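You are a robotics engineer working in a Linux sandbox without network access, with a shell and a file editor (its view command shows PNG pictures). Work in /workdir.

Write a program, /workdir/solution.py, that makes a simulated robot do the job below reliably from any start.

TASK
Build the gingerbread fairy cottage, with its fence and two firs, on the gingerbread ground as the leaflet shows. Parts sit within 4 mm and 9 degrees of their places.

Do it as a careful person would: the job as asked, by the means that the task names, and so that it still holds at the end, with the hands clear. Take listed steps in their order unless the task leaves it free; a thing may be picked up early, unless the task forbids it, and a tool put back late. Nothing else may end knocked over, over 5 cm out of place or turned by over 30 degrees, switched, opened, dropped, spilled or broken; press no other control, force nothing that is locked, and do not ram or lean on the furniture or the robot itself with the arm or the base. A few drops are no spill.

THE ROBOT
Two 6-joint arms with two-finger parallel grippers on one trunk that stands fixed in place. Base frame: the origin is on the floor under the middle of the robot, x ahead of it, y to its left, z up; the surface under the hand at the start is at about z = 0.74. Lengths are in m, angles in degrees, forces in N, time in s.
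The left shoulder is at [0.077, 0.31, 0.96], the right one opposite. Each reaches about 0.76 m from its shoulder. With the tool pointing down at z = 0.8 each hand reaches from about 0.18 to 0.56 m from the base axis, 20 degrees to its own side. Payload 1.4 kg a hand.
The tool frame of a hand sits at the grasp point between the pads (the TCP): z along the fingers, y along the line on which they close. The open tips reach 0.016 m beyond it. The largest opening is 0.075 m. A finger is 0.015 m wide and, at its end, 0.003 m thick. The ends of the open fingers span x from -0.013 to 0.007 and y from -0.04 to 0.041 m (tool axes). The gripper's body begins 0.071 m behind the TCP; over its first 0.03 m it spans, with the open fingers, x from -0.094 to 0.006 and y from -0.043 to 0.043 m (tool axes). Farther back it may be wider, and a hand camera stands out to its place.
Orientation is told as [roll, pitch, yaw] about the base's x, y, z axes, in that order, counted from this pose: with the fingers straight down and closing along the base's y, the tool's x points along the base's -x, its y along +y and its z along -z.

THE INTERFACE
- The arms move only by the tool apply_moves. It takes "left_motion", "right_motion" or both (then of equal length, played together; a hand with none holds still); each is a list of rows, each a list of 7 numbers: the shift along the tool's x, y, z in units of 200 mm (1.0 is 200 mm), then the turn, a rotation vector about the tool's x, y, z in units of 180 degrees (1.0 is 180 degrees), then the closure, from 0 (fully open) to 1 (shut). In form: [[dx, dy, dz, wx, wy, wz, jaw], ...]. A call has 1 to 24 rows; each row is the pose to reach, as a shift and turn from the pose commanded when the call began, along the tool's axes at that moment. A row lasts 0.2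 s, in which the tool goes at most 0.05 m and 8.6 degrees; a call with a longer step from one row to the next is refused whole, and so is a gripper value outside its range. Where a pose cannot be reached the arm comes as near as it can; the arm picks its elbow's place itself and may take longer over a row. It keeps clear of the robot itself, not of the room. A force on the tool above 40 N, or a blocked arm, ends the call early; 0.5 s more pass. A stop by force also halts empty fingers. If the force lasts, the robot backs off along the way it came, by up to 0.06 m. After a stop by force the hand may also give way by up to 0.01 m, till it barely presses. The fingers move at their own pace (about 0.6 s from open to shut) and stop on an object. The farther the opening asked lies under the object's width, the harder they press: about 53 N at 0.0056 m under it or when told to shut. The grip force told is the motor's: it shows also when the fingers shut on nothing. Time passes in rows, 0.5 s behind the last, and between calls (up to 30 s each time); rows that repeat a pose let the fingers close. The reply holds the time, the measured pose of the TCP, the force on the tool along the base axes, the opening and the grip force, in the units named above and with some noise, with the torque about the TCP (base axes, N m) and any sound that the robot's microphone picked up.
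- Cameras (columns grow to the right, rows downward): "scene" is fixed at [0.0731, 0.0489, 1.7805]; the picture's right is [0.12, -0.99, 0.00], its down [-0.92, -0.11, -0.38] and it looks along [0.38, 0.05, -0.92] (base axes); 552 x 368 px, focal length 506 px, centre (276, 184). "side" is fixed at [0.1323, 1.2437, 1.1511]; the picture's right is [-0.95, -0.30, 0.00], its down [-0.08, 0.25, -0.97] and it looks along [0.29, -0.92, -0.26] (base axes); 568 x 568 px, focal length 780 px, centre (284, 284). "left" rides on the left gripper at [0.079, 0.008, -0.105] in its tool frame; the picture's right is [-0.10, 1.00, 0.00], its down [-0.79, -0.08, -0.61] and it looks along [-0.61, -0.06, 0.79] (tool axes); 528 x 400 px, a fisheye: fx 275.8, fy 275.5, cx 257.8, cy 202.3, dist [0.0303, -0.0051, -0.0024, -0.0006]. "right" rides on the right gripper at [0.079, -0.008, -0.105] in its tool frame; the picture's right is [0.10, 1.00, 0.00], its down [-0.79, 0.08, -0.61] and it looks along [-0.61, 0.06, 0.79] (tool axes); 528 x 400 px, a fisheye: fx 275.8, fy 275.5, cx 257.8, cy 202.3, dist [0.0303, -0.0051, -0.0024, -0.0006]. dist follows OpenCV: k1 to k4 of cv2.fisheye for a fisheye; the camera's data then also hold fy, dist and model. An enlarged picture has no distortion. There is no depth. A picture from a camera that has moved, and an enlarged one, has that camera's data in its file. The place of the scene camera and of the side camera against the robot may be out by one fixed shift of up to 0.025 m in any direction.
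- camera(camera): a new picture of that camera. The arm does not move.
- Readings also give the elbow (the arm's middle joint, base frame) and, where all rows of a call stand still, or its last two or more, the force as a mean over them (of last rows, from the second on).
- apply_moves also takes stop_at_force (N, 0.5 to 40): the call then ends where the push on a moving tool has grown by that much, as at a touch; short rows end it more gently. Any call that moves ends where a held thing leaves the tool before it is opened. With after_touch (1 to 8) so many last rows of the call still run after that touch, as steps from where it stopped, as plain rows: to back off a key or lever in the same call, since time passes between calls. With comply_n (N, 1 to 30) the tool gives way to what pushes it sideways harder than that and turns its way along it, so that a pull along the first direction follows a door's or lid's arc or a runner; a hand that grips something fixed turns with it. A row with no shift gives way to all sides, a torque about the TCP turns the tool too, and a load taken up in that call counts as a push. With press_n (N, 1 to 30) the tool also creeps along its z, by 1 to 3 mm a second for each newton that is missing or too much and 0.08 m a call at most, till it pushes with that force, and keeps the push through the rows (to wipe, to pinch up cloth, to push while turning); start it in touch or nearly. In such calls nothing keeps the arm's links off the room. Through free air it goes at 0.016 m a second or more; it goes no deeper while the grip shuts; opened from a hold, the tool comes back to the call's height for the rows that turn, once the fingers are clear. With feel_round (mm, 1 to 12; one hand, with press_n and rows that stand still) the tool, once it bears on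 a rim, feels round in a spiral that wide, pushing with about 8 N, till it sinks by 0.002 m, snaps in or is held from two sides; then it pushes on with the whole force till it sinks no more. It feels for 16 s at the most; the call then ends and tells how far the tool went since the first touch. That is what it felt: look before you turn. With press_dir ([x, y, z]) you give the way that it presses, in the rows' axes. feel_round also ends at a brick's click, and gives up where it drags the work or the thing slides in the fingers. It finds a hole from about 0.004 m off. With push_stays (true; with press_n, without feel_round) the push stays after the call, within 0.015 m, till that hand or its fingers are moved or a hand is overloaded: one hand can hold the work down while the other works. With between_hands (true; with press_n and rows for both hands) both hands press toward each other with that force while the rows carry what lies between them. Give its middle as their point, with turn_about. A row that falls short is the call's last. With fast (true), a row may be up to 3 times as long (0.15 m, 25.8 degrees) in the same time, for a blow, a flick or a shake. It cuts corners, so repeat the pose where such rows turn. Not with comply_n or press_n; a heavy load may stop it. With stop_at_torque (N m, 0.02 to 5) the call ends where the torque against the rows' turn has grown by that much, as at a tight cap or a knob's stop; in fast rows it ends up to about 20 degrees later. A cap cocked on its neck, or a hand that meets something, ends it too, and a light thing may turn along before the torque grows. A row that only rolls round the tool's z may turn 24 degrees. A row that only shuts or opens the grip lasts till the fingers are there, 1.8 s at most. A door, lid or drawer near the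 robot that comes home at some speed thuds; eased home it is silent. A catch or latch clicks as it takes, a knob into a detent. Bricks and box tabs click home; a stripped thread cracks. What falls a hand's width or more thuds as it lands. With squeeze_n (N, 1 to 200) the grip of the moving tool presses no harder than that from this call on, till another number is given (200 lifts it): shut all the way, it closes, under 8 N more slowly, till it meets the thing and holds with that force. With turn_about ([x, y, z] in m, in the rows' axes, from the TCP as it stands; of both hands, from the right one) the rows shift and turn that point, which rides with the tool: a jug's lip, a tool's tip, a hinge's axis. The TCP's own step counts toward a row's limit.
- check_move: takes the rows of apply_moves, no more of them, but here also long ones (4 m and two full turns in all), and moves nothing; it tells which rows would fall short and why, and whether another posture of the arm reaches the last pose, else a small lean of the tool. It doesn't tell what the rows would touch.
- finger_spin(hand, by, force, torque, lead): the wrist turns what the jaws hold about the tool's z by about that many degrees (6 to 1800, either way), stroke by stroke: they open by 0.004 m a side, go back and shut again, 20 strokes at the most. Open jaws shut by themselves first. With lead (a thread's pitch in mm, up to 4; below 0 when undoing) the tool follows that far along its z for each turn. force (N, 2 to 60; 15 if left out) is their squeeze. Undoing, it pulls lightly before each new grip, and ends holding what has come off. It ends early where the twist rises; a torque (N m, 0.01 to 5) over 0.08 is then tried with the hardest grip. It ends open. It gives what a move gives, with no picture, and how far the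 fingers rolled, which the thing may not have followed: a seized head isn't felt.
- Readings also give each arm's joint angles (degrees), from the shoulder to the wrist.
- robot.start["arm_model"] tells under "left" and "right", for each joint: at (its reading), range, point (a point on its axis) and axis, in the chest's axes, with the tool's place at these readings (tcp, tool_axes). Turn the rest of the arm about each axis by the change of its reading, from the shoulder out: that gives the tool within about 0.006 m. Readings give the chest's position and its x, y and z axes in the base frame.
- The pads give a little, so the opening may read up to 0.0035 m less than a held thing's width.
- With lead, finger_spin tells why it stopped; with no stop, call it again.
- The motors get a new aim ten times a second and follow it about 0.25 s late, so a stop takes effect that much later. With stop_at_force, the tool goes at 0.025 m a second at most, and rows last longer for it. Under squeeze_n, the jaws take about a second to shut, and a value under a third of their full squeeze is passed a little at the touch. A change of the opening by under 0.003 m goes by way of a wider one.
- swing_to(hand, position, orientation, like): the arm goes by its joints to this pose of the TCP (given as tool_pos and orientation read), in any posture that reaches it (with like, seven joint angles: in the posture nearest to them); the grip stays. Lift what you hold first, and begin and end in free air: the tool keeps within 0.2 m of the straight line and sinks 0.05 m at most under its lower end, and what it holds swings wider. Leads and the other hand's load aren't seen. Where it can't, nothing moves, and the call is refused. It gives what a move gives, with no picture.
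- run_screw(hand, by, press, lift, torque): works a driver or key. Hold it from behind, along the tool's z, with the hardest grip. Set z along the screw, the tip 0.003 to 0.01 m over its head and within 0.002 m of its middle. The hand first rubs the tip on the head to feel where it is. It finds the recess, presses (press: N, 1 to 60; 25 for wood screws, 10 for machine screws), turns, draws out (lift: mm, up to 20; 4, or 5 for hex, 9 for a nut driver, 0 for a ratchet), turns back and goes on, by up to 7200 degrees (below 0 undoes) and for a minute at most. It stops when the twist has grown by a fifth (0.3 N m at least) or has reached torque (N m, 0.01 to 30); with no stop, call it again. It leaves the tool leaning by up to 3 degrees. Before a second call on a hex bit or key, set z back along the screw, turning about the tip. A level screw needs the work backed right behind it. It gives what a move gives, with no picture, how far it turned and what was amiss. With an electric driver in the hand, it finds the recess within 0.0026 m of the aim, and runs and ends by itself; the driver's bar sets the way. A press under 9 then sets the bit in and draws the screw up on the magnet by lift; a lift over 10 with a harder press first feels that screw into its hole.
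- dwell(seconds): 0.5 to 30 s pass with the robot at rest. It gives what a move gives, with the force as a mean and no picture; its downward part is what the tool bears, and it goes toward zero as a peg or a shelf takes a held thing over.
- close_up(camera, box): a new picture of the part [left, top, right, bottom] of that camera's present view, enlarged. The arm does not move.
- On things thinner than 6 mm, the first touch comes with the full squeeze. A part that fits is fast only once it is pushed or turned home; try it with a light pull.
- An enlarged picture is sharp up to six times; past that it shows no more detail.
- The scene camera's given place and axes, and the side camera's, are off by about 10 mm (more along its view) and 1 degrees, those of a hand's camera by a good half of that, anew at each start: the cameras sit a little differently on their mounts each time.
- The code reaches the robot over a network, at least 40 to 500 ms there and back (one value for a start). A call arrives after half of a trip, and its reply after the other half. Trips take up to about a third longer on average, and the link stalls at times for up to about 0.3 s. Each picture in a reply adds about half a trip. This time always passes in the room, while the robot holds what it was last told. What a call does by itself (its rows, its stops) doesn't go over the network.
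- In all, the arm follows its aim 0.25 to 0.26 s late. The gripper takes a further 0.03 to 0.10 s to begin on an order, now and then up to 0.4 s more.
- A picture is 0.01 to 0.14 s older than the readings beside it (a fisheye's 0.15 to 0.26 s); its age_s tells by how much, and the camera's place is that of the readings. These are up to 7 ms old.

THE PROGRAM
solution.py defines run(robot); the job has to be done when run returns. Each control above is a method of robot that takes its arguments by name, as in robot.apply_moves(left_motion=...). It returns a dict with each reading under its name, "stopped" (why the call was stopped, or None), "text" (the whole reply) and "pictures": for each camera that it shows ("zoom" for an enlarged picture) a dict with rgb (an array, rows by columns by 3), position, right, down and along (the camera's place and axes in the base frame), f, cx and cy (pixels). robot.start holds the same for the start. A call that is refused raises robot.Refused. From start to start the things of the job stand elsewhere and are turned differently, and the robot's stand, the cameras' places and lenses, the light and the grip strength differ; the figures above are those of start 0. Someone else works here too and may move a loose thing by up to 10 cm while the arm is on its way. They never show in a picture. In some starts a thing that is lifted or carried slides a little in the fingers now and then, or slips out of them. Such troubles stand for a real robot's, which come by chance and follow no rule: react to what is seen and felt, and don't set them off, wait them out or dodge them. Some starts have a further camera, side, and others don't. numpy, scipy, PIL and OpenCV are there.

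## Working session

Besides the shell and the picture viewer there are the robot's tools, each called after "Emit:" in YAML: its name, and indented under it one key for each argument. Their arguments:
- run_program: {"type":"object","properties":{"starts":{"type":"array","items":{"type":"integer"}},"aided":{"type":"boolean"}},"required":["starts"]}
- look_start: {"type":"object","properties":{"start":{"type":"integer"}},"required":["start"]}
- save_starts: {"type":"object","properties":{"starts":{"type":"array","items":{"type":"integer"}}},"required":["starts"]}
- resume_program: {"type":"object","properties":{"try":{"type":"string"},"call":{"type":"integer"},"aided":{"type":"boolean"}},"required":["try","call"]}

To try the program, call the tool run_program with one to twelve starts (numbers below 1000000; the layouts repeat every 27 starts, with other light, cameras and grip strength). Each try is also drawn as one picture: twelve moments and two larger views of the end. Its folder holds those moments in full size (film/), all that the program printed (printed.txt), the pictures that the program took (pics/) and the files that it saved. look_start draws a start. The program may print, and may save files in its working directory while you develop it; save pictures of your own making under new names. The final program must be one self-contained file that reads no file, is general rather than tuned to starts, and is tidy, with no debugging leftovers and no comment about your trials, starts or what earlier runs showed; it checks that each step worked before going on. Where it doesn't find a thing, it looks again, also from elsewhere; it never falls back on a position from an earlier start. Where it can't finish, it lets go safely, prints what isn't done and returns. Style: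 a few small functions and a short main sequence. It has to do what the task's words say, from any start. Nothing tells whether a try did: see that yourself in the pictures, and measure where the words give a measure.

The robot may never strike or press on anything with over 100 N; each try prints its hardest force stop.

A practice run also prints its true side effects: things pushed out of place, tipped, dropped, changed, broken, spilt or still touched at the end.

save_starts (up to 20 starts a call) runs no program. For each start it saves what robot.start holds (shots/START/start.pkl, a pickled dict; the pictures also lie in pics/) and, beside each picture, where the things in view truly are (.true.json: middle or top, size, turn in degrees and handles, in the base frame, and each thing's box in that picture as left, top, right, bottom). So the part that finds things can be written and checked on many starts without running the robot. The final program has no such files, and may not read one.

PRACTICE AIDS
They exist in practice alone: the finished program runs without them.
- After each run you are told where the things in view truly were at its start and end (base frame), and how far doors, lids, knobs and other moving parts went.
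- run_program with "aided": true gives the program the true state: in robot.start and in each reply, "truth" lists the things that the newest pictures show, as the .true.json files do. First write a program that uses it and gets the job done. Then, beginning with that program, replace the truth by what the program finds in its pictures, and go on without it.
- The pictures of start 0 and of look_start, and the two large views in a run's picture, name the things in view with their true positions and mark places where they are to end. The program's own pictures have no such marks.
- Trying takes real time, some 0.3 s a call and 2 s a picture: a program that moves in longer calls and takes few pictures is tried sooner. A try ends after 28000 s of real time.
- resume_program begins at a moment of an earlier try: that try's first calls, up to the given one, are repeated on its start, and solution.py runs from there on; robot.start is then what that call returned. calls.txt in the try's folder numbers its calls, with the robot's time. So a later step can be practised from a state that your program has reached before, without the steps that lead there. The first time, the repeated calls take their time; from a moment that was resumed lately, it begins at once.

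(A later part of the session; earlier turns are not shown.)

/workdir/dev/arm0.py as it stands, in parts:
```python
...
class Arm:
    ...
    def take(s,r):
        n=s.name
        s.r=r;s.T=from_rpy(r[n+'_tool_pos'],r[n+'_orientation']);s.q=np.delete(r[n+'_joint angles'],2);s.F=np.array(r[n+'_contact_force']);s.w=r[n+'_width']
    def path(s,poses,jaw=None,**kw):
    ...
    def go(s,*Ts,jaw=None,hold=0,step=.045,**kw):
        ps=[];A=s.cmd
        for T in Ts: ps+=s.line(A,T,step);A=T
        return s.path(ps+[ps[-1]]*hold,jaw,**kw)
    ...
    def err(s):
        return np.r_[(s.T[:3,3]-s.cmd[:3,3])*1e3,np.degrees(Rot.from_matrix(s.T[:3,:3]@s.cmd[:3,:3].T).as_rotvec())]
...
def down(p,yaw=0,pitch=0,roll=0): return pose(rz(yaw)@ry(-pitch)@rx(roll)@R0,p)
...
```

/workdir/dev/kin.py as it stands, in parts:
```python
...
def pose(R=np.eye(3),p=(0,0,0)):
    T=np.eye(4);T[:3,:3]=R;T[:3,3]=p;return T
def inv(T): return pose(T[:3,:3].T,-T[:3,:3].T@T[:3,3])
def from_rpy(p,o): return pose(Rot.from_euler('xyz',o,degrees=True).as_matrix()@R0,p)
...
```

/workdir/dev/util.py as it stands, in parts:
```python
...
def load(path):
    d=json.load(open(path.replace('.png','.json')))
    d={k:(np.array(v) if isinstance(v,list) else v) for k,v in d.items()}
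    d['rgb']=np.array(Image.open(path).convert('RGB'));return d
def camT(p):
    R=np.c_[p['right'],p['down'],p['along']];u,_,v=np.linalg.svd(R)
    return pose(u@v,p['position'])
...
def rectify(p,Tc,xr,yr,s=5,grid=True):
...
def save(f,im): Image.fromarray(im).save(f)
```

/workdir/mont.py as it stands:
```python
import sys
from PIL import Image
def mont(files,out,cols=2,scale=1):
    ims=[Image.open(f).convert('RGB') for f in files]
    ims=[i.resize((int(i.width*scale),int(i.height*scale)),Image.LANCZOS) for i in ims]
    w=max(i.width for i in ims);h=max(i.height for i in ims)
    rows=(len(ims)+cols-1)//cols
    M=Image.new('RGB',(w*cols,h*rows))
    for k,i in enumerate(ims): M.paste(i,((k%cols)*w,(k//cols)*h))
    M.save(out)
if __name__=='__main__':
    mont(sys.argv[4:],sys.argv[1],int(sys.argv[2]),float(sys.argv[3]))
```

```bash
cd /workdir
cat > solution.py <<'E'
import sys; sys.path.insert(0,'/workdir/dev')
from arm0 import *
def run(robot):
    L=Arm(robot,'left');out=open('fr.txt','w')
    def rep(tag):
        e=ik('left',L.T)-ik('left',L.cmd);print(f"{tag:12s} t={L.r['t']:.1f}",L.err()[:3].round(1),e.round(2),file=out,flush=True)
    def sh(T,d): return pose(T[:3,:3],T[:3,3]+np.array(d)/1e3)
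    def dw(t): L.take(robot.dwell(seconds=t));rep('dwell%g'%t)
    T=down((.43,.1,.87),-80)
    L.take(robot.swing_to(hand='left',position=[.43,.1,.87],orientation=[0,0,-80]));L.cmd=T.copy();rep('swing')
    dw(1);dw(3)
    for d in ([20,20,20],[-20,-20,-20],[0,0,25]):
        L.go(sh(T,d));rep('to%s'%d[2]);L.go(T);rep('back');dw(.5);dw(1);dw(3)
    for k in range(1,5): L.go(sh(T,[k,0,0]));rep('x+%d'%k)
    for k in range(1,5): L.go(sh(T,[4,k,0]));rep('y+%d'%k)
    for k in range(1,5): L.go(sh(T,[4,4,-3*k]));rep('z-%d'%(3*k))
    q=ik('left',T)
    for amp,n in((1,6),(1,10),(2,10)):
        for d in ([20,20,20],[-20,-20,-20]):
            L.go(sh(T,d));L.go(T)
            A=amp*np.array([.5,.6,.6,.8,.8,.8])
            L.path([fk('left',q+A*(-1)**k*(1-k/n)) for k in range(n)]+[T]);rep(f'dith{amp},{n}')
    for d in ([20,20,20],[-20,-20,-20]):
        L.go(sh(T,d));L.go(T)
        L.path([fk('left',q+A/2*(-1)**(k//2)*(1-(k//2)/5)) for k in range(10)]+[T]);rep('dithslow')
    L.go(sh(T,[0,0,15]));dw(2);L.go(T,step=.002);rep('slowdown');dw(1)
    L.go(sh(T,[0,0,15]));dw(2);L.go(T,step=.005,hold=3);rep('down hold');dw(1)
E
```

```text
(no output)
```

Emit:
run_program:
  starts: [9,3]

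```text
start 9: the program ran to its end; ended at 96 s after 62 calls; force stops 0; side effects: none; picture: runs/007_start9/film.png
truly, at the start (base frame, m): gingerbread ground middle [0.359, -0.022, 0.751], turned 11.0 degrees; doorway gable middle [0.487, 0.331, 0.811], turned -87.0 degrees; window gable middle [0.536, 0.333, 0.811], turned -87.0 degrees; cottage door middle [0.34, -0.245, 0.775], turned -98.0 degrees; cottage fence middle [0.327, -0.342, 0.771], turned -98.0 degrees; cottage wall middle [0.382, 0.326, 0.776], turned -87.0 degrees; forked fir half middle [0.389, -0.262, 0.788], turned -98.0 degrees; pointed fir half middle [0.438, -0.269, 0.792], turned -98.0 degrees; cottage wall middle [0.432, 0.328, 0.776], turned -87.0 degrees; forked fir half middle [0.375, -0.365, 0.788], turned -98.0 degrees; pointed fir half middle [0.424, -0.372, 0.792], turned -98.0 degrees; cottage roof middle [0.227, 0.378, 0.76], turned -111.0 degrees; cottage roof middle [0.232, 0.226, 0.76], turned 39.0 degrees; wafer ridge roll middle [0.529, -0.337, 0.746], turned -19.0 degrees; marble roof board middle [0.241, 0.284, 0.744], turned -89.0 degrees; marble wafer board middle [0.248, -0.28, 0.748], turned -90.0 degrees
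truly, at the end (base frame, m): gingerbread ground middle [0.359, -0.022, 0.751], turned 11.0 degrees; doorway gable middle [0.487, 0.331, 0.811], turned -87.0 degrees; window gable middle [0.536, 0.333, 0.811], turned -87.0 degrees; cottage door middle [0.34, -0.245, 0.775], turned -98.0 degrees; cottage fence middle [0.327, -0.342, 0.771], turned -98.0 degrees; cottage wall middle [0.382, 0.326, 0.776], turned -87.0 degrees; forked fir half middle [0.389, -0.262, 0.788], turned -98.0 degrees; pointed fir half middle [0.438, -0.269, 0.792], turned -98.0 degrees; cottage wall middle [0.432, 0.328, 0.776], turned -87.0 degrees; forked fir half middle [0.375, -0.365, 0.788], turned -98.0 degrees; pointed fir half middle [0.424, -0.372, 0.792], turned -98.0 degrees; cottage roof middle [0.227, 0.378, 0.76], turned -111.0 degrees; cottage roof middle [0.232, 0.226, 0.76], turned 39.0 degrees; wafer ridge roll middle [0.529, -0.337, 0.746], turned -19.0 degrees; gable drying rack middle [0.457, 0.329, 0.749], turned -87.0 degrees; marble wafer board middle [0.248, -0.28, 0.748], turned -90.0 degrees

start 3: the program ran to its end; ended at 97 s after 62 calls; force stops 0; side effects: none; picture: runs/007_start3/film.png
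truly, at the start (base frame, m): gingerbread ground middle [0.47, 0.125, 0.751], turned 11.0 degrees; doorway gable middle [0.568, 0.396, 0.811], turned -90.0 degrees; window gable middle [0.618, 0.396, 0.811], turned -90.0 degrees; cottage door middle [0.451, -0.117, 0.775], turned -94.0 degrees; cottage fence middle [0.445, -0.213, 0.771], turned -94.0 degrees; cottage wall middle [0.463, 0.396, 0.776], turned -90.0 degrees; forked fir half middle [0.501, -0.13, 0.788], turned -94.0 degrees; pointed fir half middle [0.55, -0.134, 0.792], turned -94.0 degrees; cottage wall middle [0.513, 0.396, 0.776], turned -90.0 degrees; forked fir half middle [0.493, -0.234, 0.788], turned -94.0 degrees; pointed fir half middle [0.543, -0.237, 0.792], turned -94.0 degrees; cottage roof middle [0.341, 0.62, 0.76], turned -82.0 degrees; cottage roof middle [0.35, 0.408, 0.76], turned -1.0 degrees; wafer ridge roll middle [0.635, -0.107, 0.746], turned 12.0 degrees; moss brownie middle [0.388, -0.38, 0.758], turned -90.0 degrees; marble roof board middle [0.352, 0.483, 0.744], turned -91.0 degrees
truly, at the end (base frame, m): gingerbread ground middle [0.47, 0.125, 0.751], turned 11.0 degrees; doorway gable middle [0.568, 0.396, 0.811], turned -90.0 degrees; window gable middle [0.618, 0.396, 0.811], turned -90.0 degrees; cottage door middle [0.451, -0.117, 0.775], turned -94.0 degrees; cottage fence middle [0.445, -0.213, 0.771], turned -94.0 degrees; cottage wall middle [0.463, 0.396, 0.776], turned -90.0 degrees; forked fir half middle [0.501, -0.13, 0.788], turned -94.0 degrees; pointed fir half middle [0.55, -0.134, 0.792], turned -94.0 degrees; cottage wall middle [0.513, 0.396, 0.776], turned -90.0 degrees; forked fir half middle [0.493, -0.234, 0.788], turned -94.0 degrees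; pointed fir half middle [0.543, -0.237, 0.792], turned -94.0 degrees; cottage roof middle [0.341, 0.62, 0.76], turned -82.0 degrees; cottage roof middle [0.35, 0.408, 0.76], turned -1.0 degrees; wafer ridge roll middle [0.635, -0.107, 0.746], turned 12.0 degrees; moss brownie middle [0.388, -0.38, 0.758], turned -90.0 degrees; green brownie box right front ear middle [0.345, -0.591, 0.741], turned to -0.0 degrees (shut 90.0, open 0.0)
truly, parts that move: green brownie box right front ear turns from 90 (shut) to 0 (open) degrees: -0 at the start, -0 to -0 on the way, -0 at the end
```

```bash
cd /workdir; paste runs/007_start9/fr.txt <(cut -c13- runs/007_start3/fr.txt) | sed 's/  */ /g'
```

```text
swing t=1.4 [-0.2 -4.4 0.7] [ 0.33 -0.57 0.65 -1.05 -0.46 0.13]	 t=1.7 [ 1.4 -4.5 1.7] [ 0.29 -0.31 -0.01 -0.73 -0.25 0.3 ]
dwell1 t=3.2 [-0.1 -2.8 0.9] [ 0.11 -0.52 0.53 -0.77 -0.52 0.12]	 t=3.4 [ 1.4 -3.7 1.5] [ 0.18 -0.33 0.07 -0.72 -0.32 0.19]
dwell3 t=6.9 [ 0. -2.7 0.9] [ 0.09 -0.51 0.52 -0.77 -0.52 0.1 ]	 t=7.1 [ 1.4 -3.5 1.4] [ 0.19 -0.28 0.02 -0.66 -0.24 0.19]
to20 t=7.8 [-1.1 -1.1 1.1] [ 0.02 -0.64 0.76 -0.58 -0.4 0.33]	 t=8.1 [-0.3 -1.9 1.8] [ 0.11 -0.35 0.11 -0.23 -0.26 0.51]
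back t=8.8 [-0.7 -1.3 -2.7] [ 0.03 0.47 -0.2 0.03 -0.41 0.03]	 t=9.0 [-1.6 -0.2 -4.1] [ 0.02 0.52 0.08 -0.03 -0.26 0.22]
dwell0.5 t=10.0 [-0.7 -0.8 -3. ] [-0.05 0.51 -0.2 0.06 -0.48 0.05]	 t=10.3 [-1.9 -0.2 -4.4] [ 0.04 0.63 -0.01 0.1 -0.26 0.24]
dwell1 t=11.7 [-0.7 -0.8 -2.9] [-0.05 0.5 -0.21 0.08 -0.48 0.05]	 t=12.1 [-1.9 -0.2 -4.3] [ 0.04 0.62 -0.03 0.12 -0.26 0.24]
dwell3 t=15.4 [-0.8 -0.8 -2.9] [-0.04 0.48 -0.18 0.07 -0.48 0.05]	 t=15.8 [-1.9 -0.2 -4.2] [ 0.04 0.62 -0.04 0.14 -0.26 0.24]
to-20 t=16.4 [-1.2 0.1 -2.6] [-0.11 0.26 0.15 -0.06 -0.5 -0.11]	 t=16.8 [-2.2 -0.9 -3.1] [ 0.11 0.27 0.26 -0.19 -0.36 0.31]
back t=17.3 [-0.4 0.2 -1.6] [-0.17 0.01 0.31 -0.3 -0.42 0.13]	 t=17.7 [-2.8 2. -4.6] [-0.16 -0.28 1.54 -0.97 -0.27 0.34]
dwell0.5 t=18.5 [-0.1 -0.2 -1.3] [-0.15 -0.04 0.3 -0.39 -0.43 0.15]	 t=18.9 [-2.8 1.7 -4.4] [-0.12 -0.25 1.45 -0.91 -0.27 0.37]
dwell1 t=20.2 [-0.1 -0.2 -1.3] [-0.15 -0.04 0.3 -0.39 -0.43 0.15]	 t=20.7 [-2.8 1.7 -4.4] [-0.12 -0.25 1.45 -0.91 -0.27 0.37]
dwell3 t=24.2 [ 0. -0.3 -1.2] [-0.15 -0.01 0.23 -0.34 -0.43 0.15]	 t=24.4 [-2.6 1.7 -4.3] [-0.14 -0.21 1.36 -0.85 -0.27 0.36]
to25 t=25.1 [-0.7 1.2 -3.1] [-0.28 0.2 0.34 -0.18 -0.48 0.02]	 t=25.4 [-2. 0.9 -5.1] [-0.09 -0.07 1.29 -0.92 -0.27 0.31]
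back t=26.1 [1. 0.6 2.5] [-0.21 -0.39 0.04 -0.06 -0.16 0.09]	 t=26.3 [-0.2 -0.7 1.1] [-0.02 -0.48 0.48 -0.49 -0.23 0.38]
dwell0.5 t=27.4 [ 0.3 -0.1 2. ] [-0.11 -0.36 0.1 -0.08 -0.23 0.09]	 t=27.6 [-0.3 -0.7 1.2] [-0.04 -0.42 0.37 -0.36 -0.3 0.36]
dwell1 t=29.1 [ 0.3 -0.1 2. ] [-0.11 -0.36 0.1 -0.08 -0.23 0.09]	 t=29.3 [-0.3 -0.7 1.1] [-0.04 -0.42 0.38 -0.38 -0.3 0.36]
dwell3 t=32.8 [ 0.3 -0.1 1.9] [-0.11 -0.36 0.11 -0.1 -0.23 0.09]	 t=33.1 [-0.4 -0.7 1. ] [-0.03 -0.44 0.44 -0.41 -0.3 0.37]
x+1 t=33.7 [-0.3 0.4 1.2] [-0.12 -0.37 0.32 -0.15 -0.22 0.08]	 t=34.0 [-0.5 -0.6 0. ] [-0.01 -0.2 0.29 -0.3 -0.22 0.39]
x+2 t=34.6 [-1.3 0.3 1.2] [-0.01 -0.66 0.8 -0.43 -0.15 0.19]	 t=35.0 [-0.7 -0.4 0.3] [-0.02 -0.27 0.34 -0.28 -0.22 0.48]
x+3 t=35.6 [-0.9 -1. 1.7] [ 0.1 -0.41 0.27 -0.13 -0.15 0.3 ]	 t=35.9 [-1.3 -1.2 0.6] [ 0.08 -0.39 0.47 -0.35 -0.29 0.48]
x+4 t=36.5 [-0.2 -0.8 1.3] [ 0.03 -0.27 0.12 -0.12 -0.15 0.23]	 t=36.9 [-1. -1. 0.7] [ 0.07 -0.44 0.53 -0.44 -0.22 0.47]
y+1 t=37.4 [ 0. -1.8 1.4] [ 0.12 -0.25 0.04 -0.21 -0.16 0.32]	 t=37.8 [-0.7 -1.7 0.9] [ 0.12 -0.29 0.22 -0.28 -0.22 0.52]
y+2 t=38.4 [ 0.1 -2.1 0.9] [ 0.15 -0.02 -0.23 -0.03 -0.15 0.26]	 t=38.8 [-1.2 -1.7 0.2] [ 0.16 -0.21 0.26 -0.26 -0.22 0.56]
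y+3 t=39.3 [ 0.1 -2.4 0.5] [ 0.18 0.05 -0.26 -0.07 -0.15 0.38]	 t=39.8 [-1.1 -1.1 -0.6] [ 0.09 0.08 -0.01 0.02 -0.21 0.49]
y+4 t=40.3 [-1.2 -1.2 -1. ] [ 0.13 0.2 -0.12 0.14 -0.2 0.23]	 t=40.7 [-2.4 -1.4 -1.3] [ 0.19 0.1 0.12 0.07 -0.27 0.59]
z-3 t=41.2 [-0.8 -1.5 -0.1] [ 0.15 0.07 -0.11 0.05 -0.14 0.35]	 t=41.7 [-1.8 -1.4 -0.3] [ 0.14 0.03 -0.01 0.13 -0.28 0.54]
z-6 t=42.1 [ 0.3 -1.8 1.8] [ 0.1 -0.05 -0.38 0.15 -0.15 0.3 ]	 t=42.6 [-0.8 -2.3 1.7] [ 0.19 -0.11 -0.25 0.16 -0.22 0.59]
z-9 t=43.0 [ 0.3 -1.3 2.2] [ 0.05 -0.14 -0.31 0.18 -0.15 0.25]	 t=43.6 [-0.1 -2.6 2.5] [ 0.17 -0.27 -0.19 -0.02 -0.23 0.58]
z-12 t=44.0 [ 0.4 -1.8 3.1] [ 0.1 -0.27 -0.31 0.17 -0.16 0.2 ]	 t=44.5 [-0.6 -2.2 2.4] [ 0.17 -0.28 -0.14 0.08 -0.23 0.57]
dith1,6 t=48.0 [0.4 0.3 0. ] [-0.03 -0.2 0.33 -0.35 0.06 -0.13]	 t=48.6 [ 0. 0.4 -0.5] [-0.12 0.05 0.01 0.02 -0.21 -0.12]
dith1,6 t=52.0 [ 0. -0.2 0.7] [ 0.04 -0.22 0.2 -0.2 0.06 0.14]	 t=52.6 [-0.1 0.3 -0.2] [-0.11 0.04 -0.04 0.08 -0.21 -0.01]
dith1,10 t=56.9 [ 0. -0.7 -0.1] [ 0.01 0.16 -0.26 0.19 -0.21 -0.19]	 t=57.5 [-0.3 0.4 -1.9] [-0.02 -0.04 0.5 -0.46 0. -0.02]
dith1,10 t=61.8 [-0.2 -0.2 -0.5] [ 0.04 0.16 -0.15 0.13 0.01 0.04]	 t=62.3 [-0.1 -0.5 1.3] [ 0.07 0.13 -0.51 0.52 0.01 -0.03]
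dith2,10 t=66.5 [0.4 0. 0.7] [-0.07 0.04 -0.26 0.22 -0.14 -0.17]	 t=67.1 [ 0.8 0.9 -1.1] [-0.15 -0.06 0.34 -0.42 -0.01 -0.15]
dith2,10 t=71.3 [ 1.5 -0.1 1.8] [-0.1 -0.04 -0.39 0.14 -0.01 -0. ]	 t=72.0 [1.3 0.3 0.2] [-0.07 0.23 -0.42 0.19 0.14 -0.07]
dithslow t=76.1 [ 0.9 -0.1 0.4] [-0. 0.03 -0.15 -0.03 0.14 -0. ]	 t=76.9 [ 1.6 -1.3 1.8] [ 0.03 0.3 -0.94 0.51 -0.01 0.03]
dithslow t=81.0 [ 0.3 -0.5 0. ] [ 0.09 0.13 -0.21 0.07 0.14 0.09]	 t=81.8 [-1. -0.3 0. ] [ 0.03 0.21 -0.34 0.49 -0.2 -0.07]
dwell2 t=84.7 [-0.7 0.4 -3.3] [ 0.06 0.37 0.19 -0.14 0.16 0.07]	 t=85.5 [-0.3 -0.2 -2.9] [ 0. 0.52 -0.2 0.11 -0.12 -0.1 ]
slowdown t=87.0 [ 0.2 -0.2 2. ] [ 0.09 -0.1 -0.28 0.29 0.21 0.08]	 t=87.8 [ 1.1 -0.4 2.8] [-0.09 0.02 -0.72 0.56 -0.15 -0.09]
dwell1 t=88.7 [ 0.1 -0.2 2. ] [ 0.09 -0.12 -0.24 0.28 0.21 0.09]	 t=89.6 [ 0.9 -0.4 2.6] [-0.05 0.06 -0.73 0.6 -0.07 -0.05]
dwell2 t=92.4 [-0.5 0.2 -3.1] [ 0.04 0.36 0.15 -0.16 0.08 0.05]	 t=93.3 [-0.2 -0.1 -2.6] [-0.01 0.52 -0.27 0.17 -0.12 -0.11]
down hold t=94.5 [-0.5 -0.7 1.5] [ 0.16 -0.08 -0.19 0.27 0.14 0.16]	 t=95.5 [0. 0.3 1.2] [-0.08 -0.09 -0.14 0.23 -0.14 -0.08]
dwell1 t=96.3 [-0.5 -0.7 1.5] [ 0.16 -0.08 -0.19 0.27 0.14 0.16]	 t=97.2 [0. 0.3 1.2] [-0.08 -0.09 -0.14 0.23 -0.14 -0.08]
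```

```bash
cd /workdir
cd dev; python3 - <<'E'
from util import *
p=load('../runs/002_start0/pics/000_side.png')
T=from_rpy([0.2694,0.4539,0.959],[.7,.1,.1])
a=rectify(p,inv(camT(p))@T@pose(np.array([[1,0,0],[0,0,1],[0,-1,0.]])),(-150,150),(-40,260),2.5)
p=load('../runs/006_start11/pics/034_right.png')
T=from_rpy([0.36,0.08,0.99],[0,0,0])
b=rectify(p,inv(camT(p))@T@pose(np.array([[1,0,0],[0,0,1],[0,-1,0.]])),(-150,150),(-40,260),2.5)
f=np.array(Image.open('../runs/006_start11/film/05_'+[x for x in __import__('os').listdir('../runs/006_start11/film') if x.startswith('05')][0][3:]).convert('RGB'))
print(f.shape)
save('../v/a.png',a)
E
cd ..; python3 mont.py v/b.png 3 1 shots/{2,4,7,9,11,12}/pics/000_side.png
```

```text
(400, 640, 3)
```

View /workdir/v/a.png

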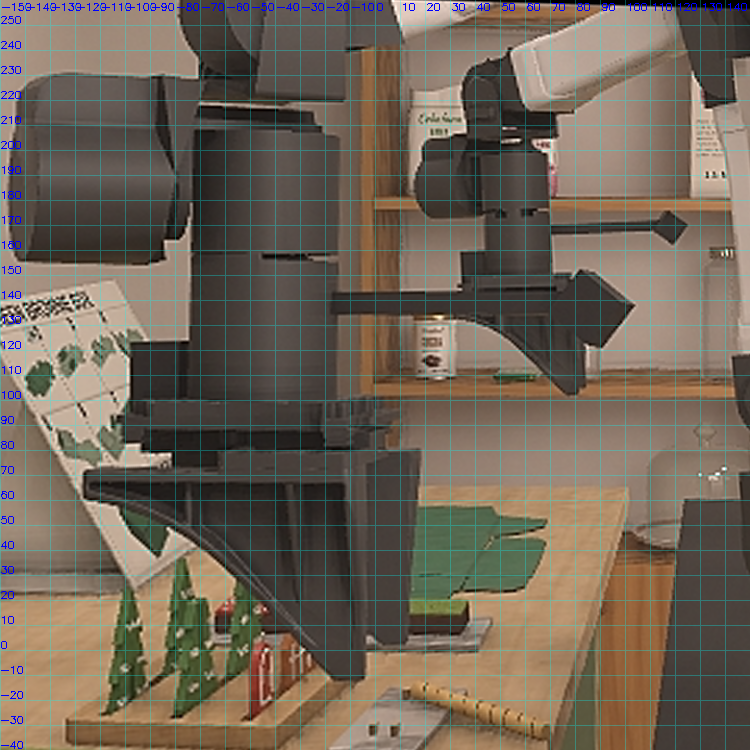

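View /workdir/v/b.png

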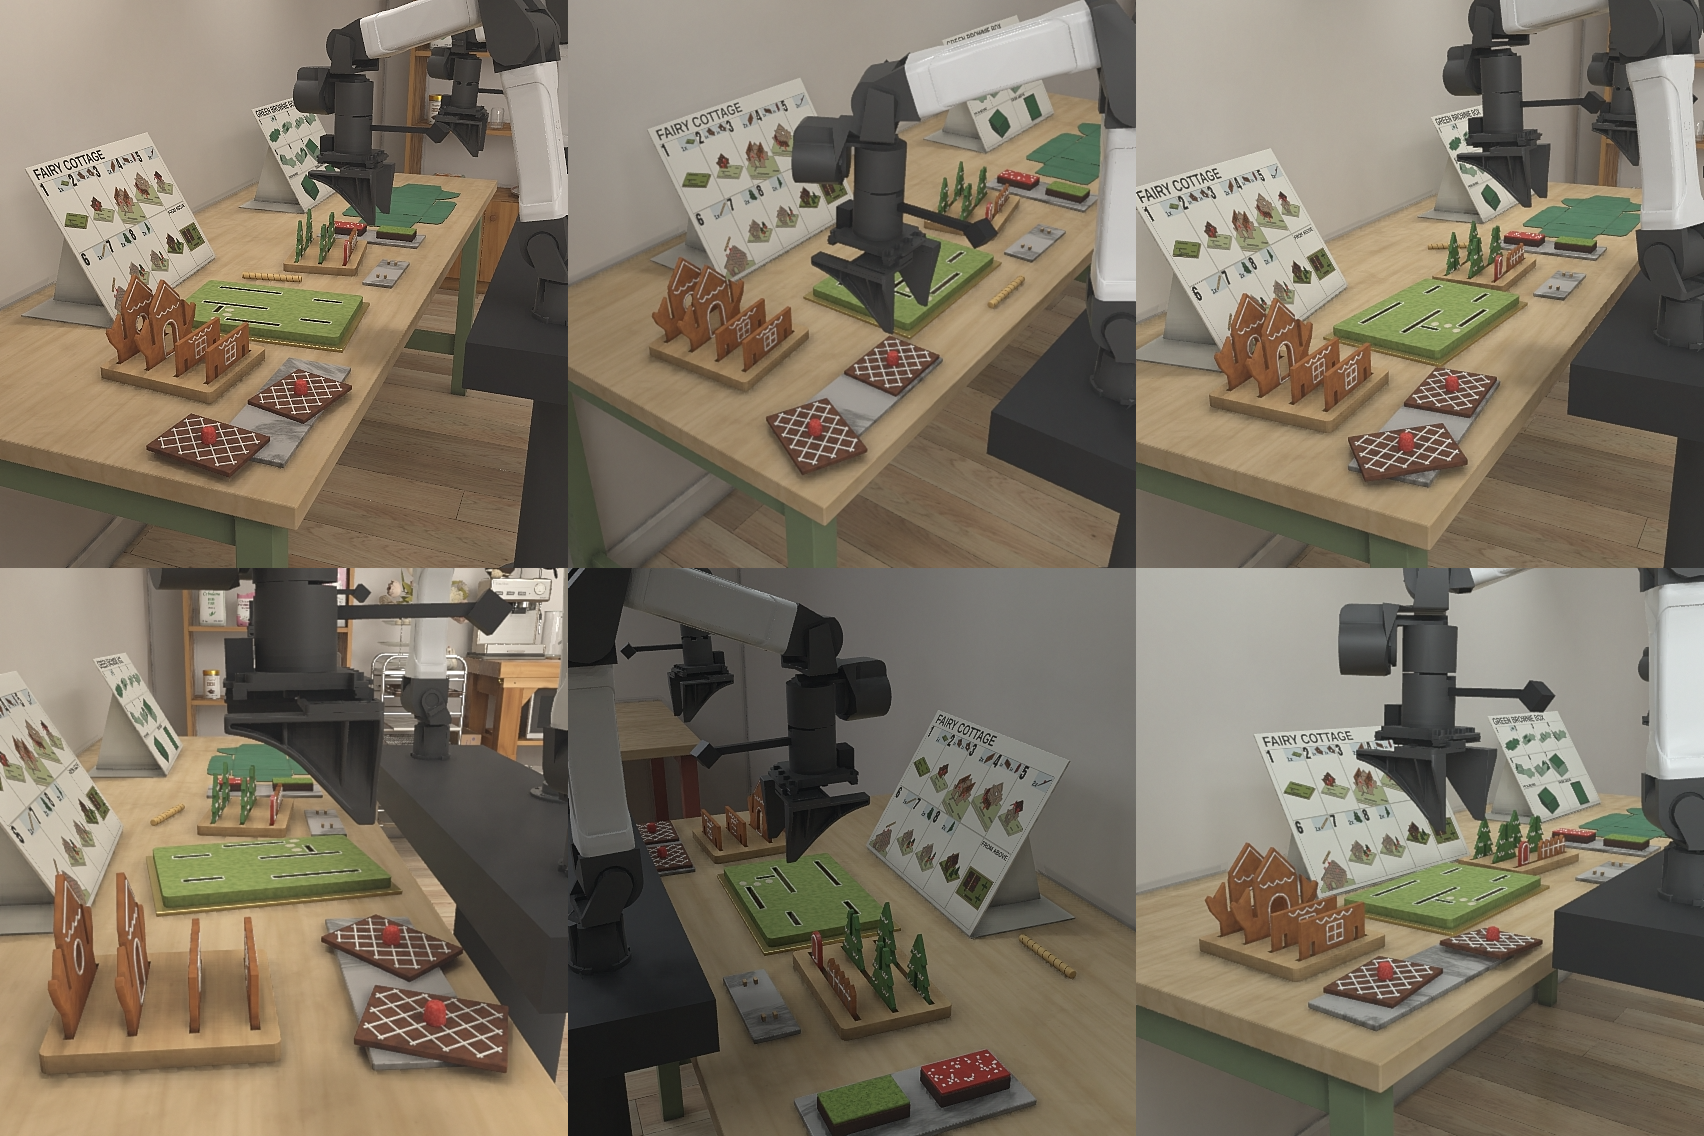

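```bash
cd /workdir; ls; ls dev runs shots
```

```text
dev
ls_truth.py
mont.py
pics
runs
shots
solution.py
start0
v
dev:
__pycache__
arm0.py
cal.pkl
cal1.py
cal2.py
cal3.py
faces.py
gfit.py
kin.py
reach.py
util.py

runs:
002_start0
003_start10
004_start0
005_start10
005_start11
005_start8
006_start11
006_start6
006_start8
006_start9
007_start3
007_start9

shots:
0
1
10
11
12
13
2
3
4
5
6
7
8
9
```

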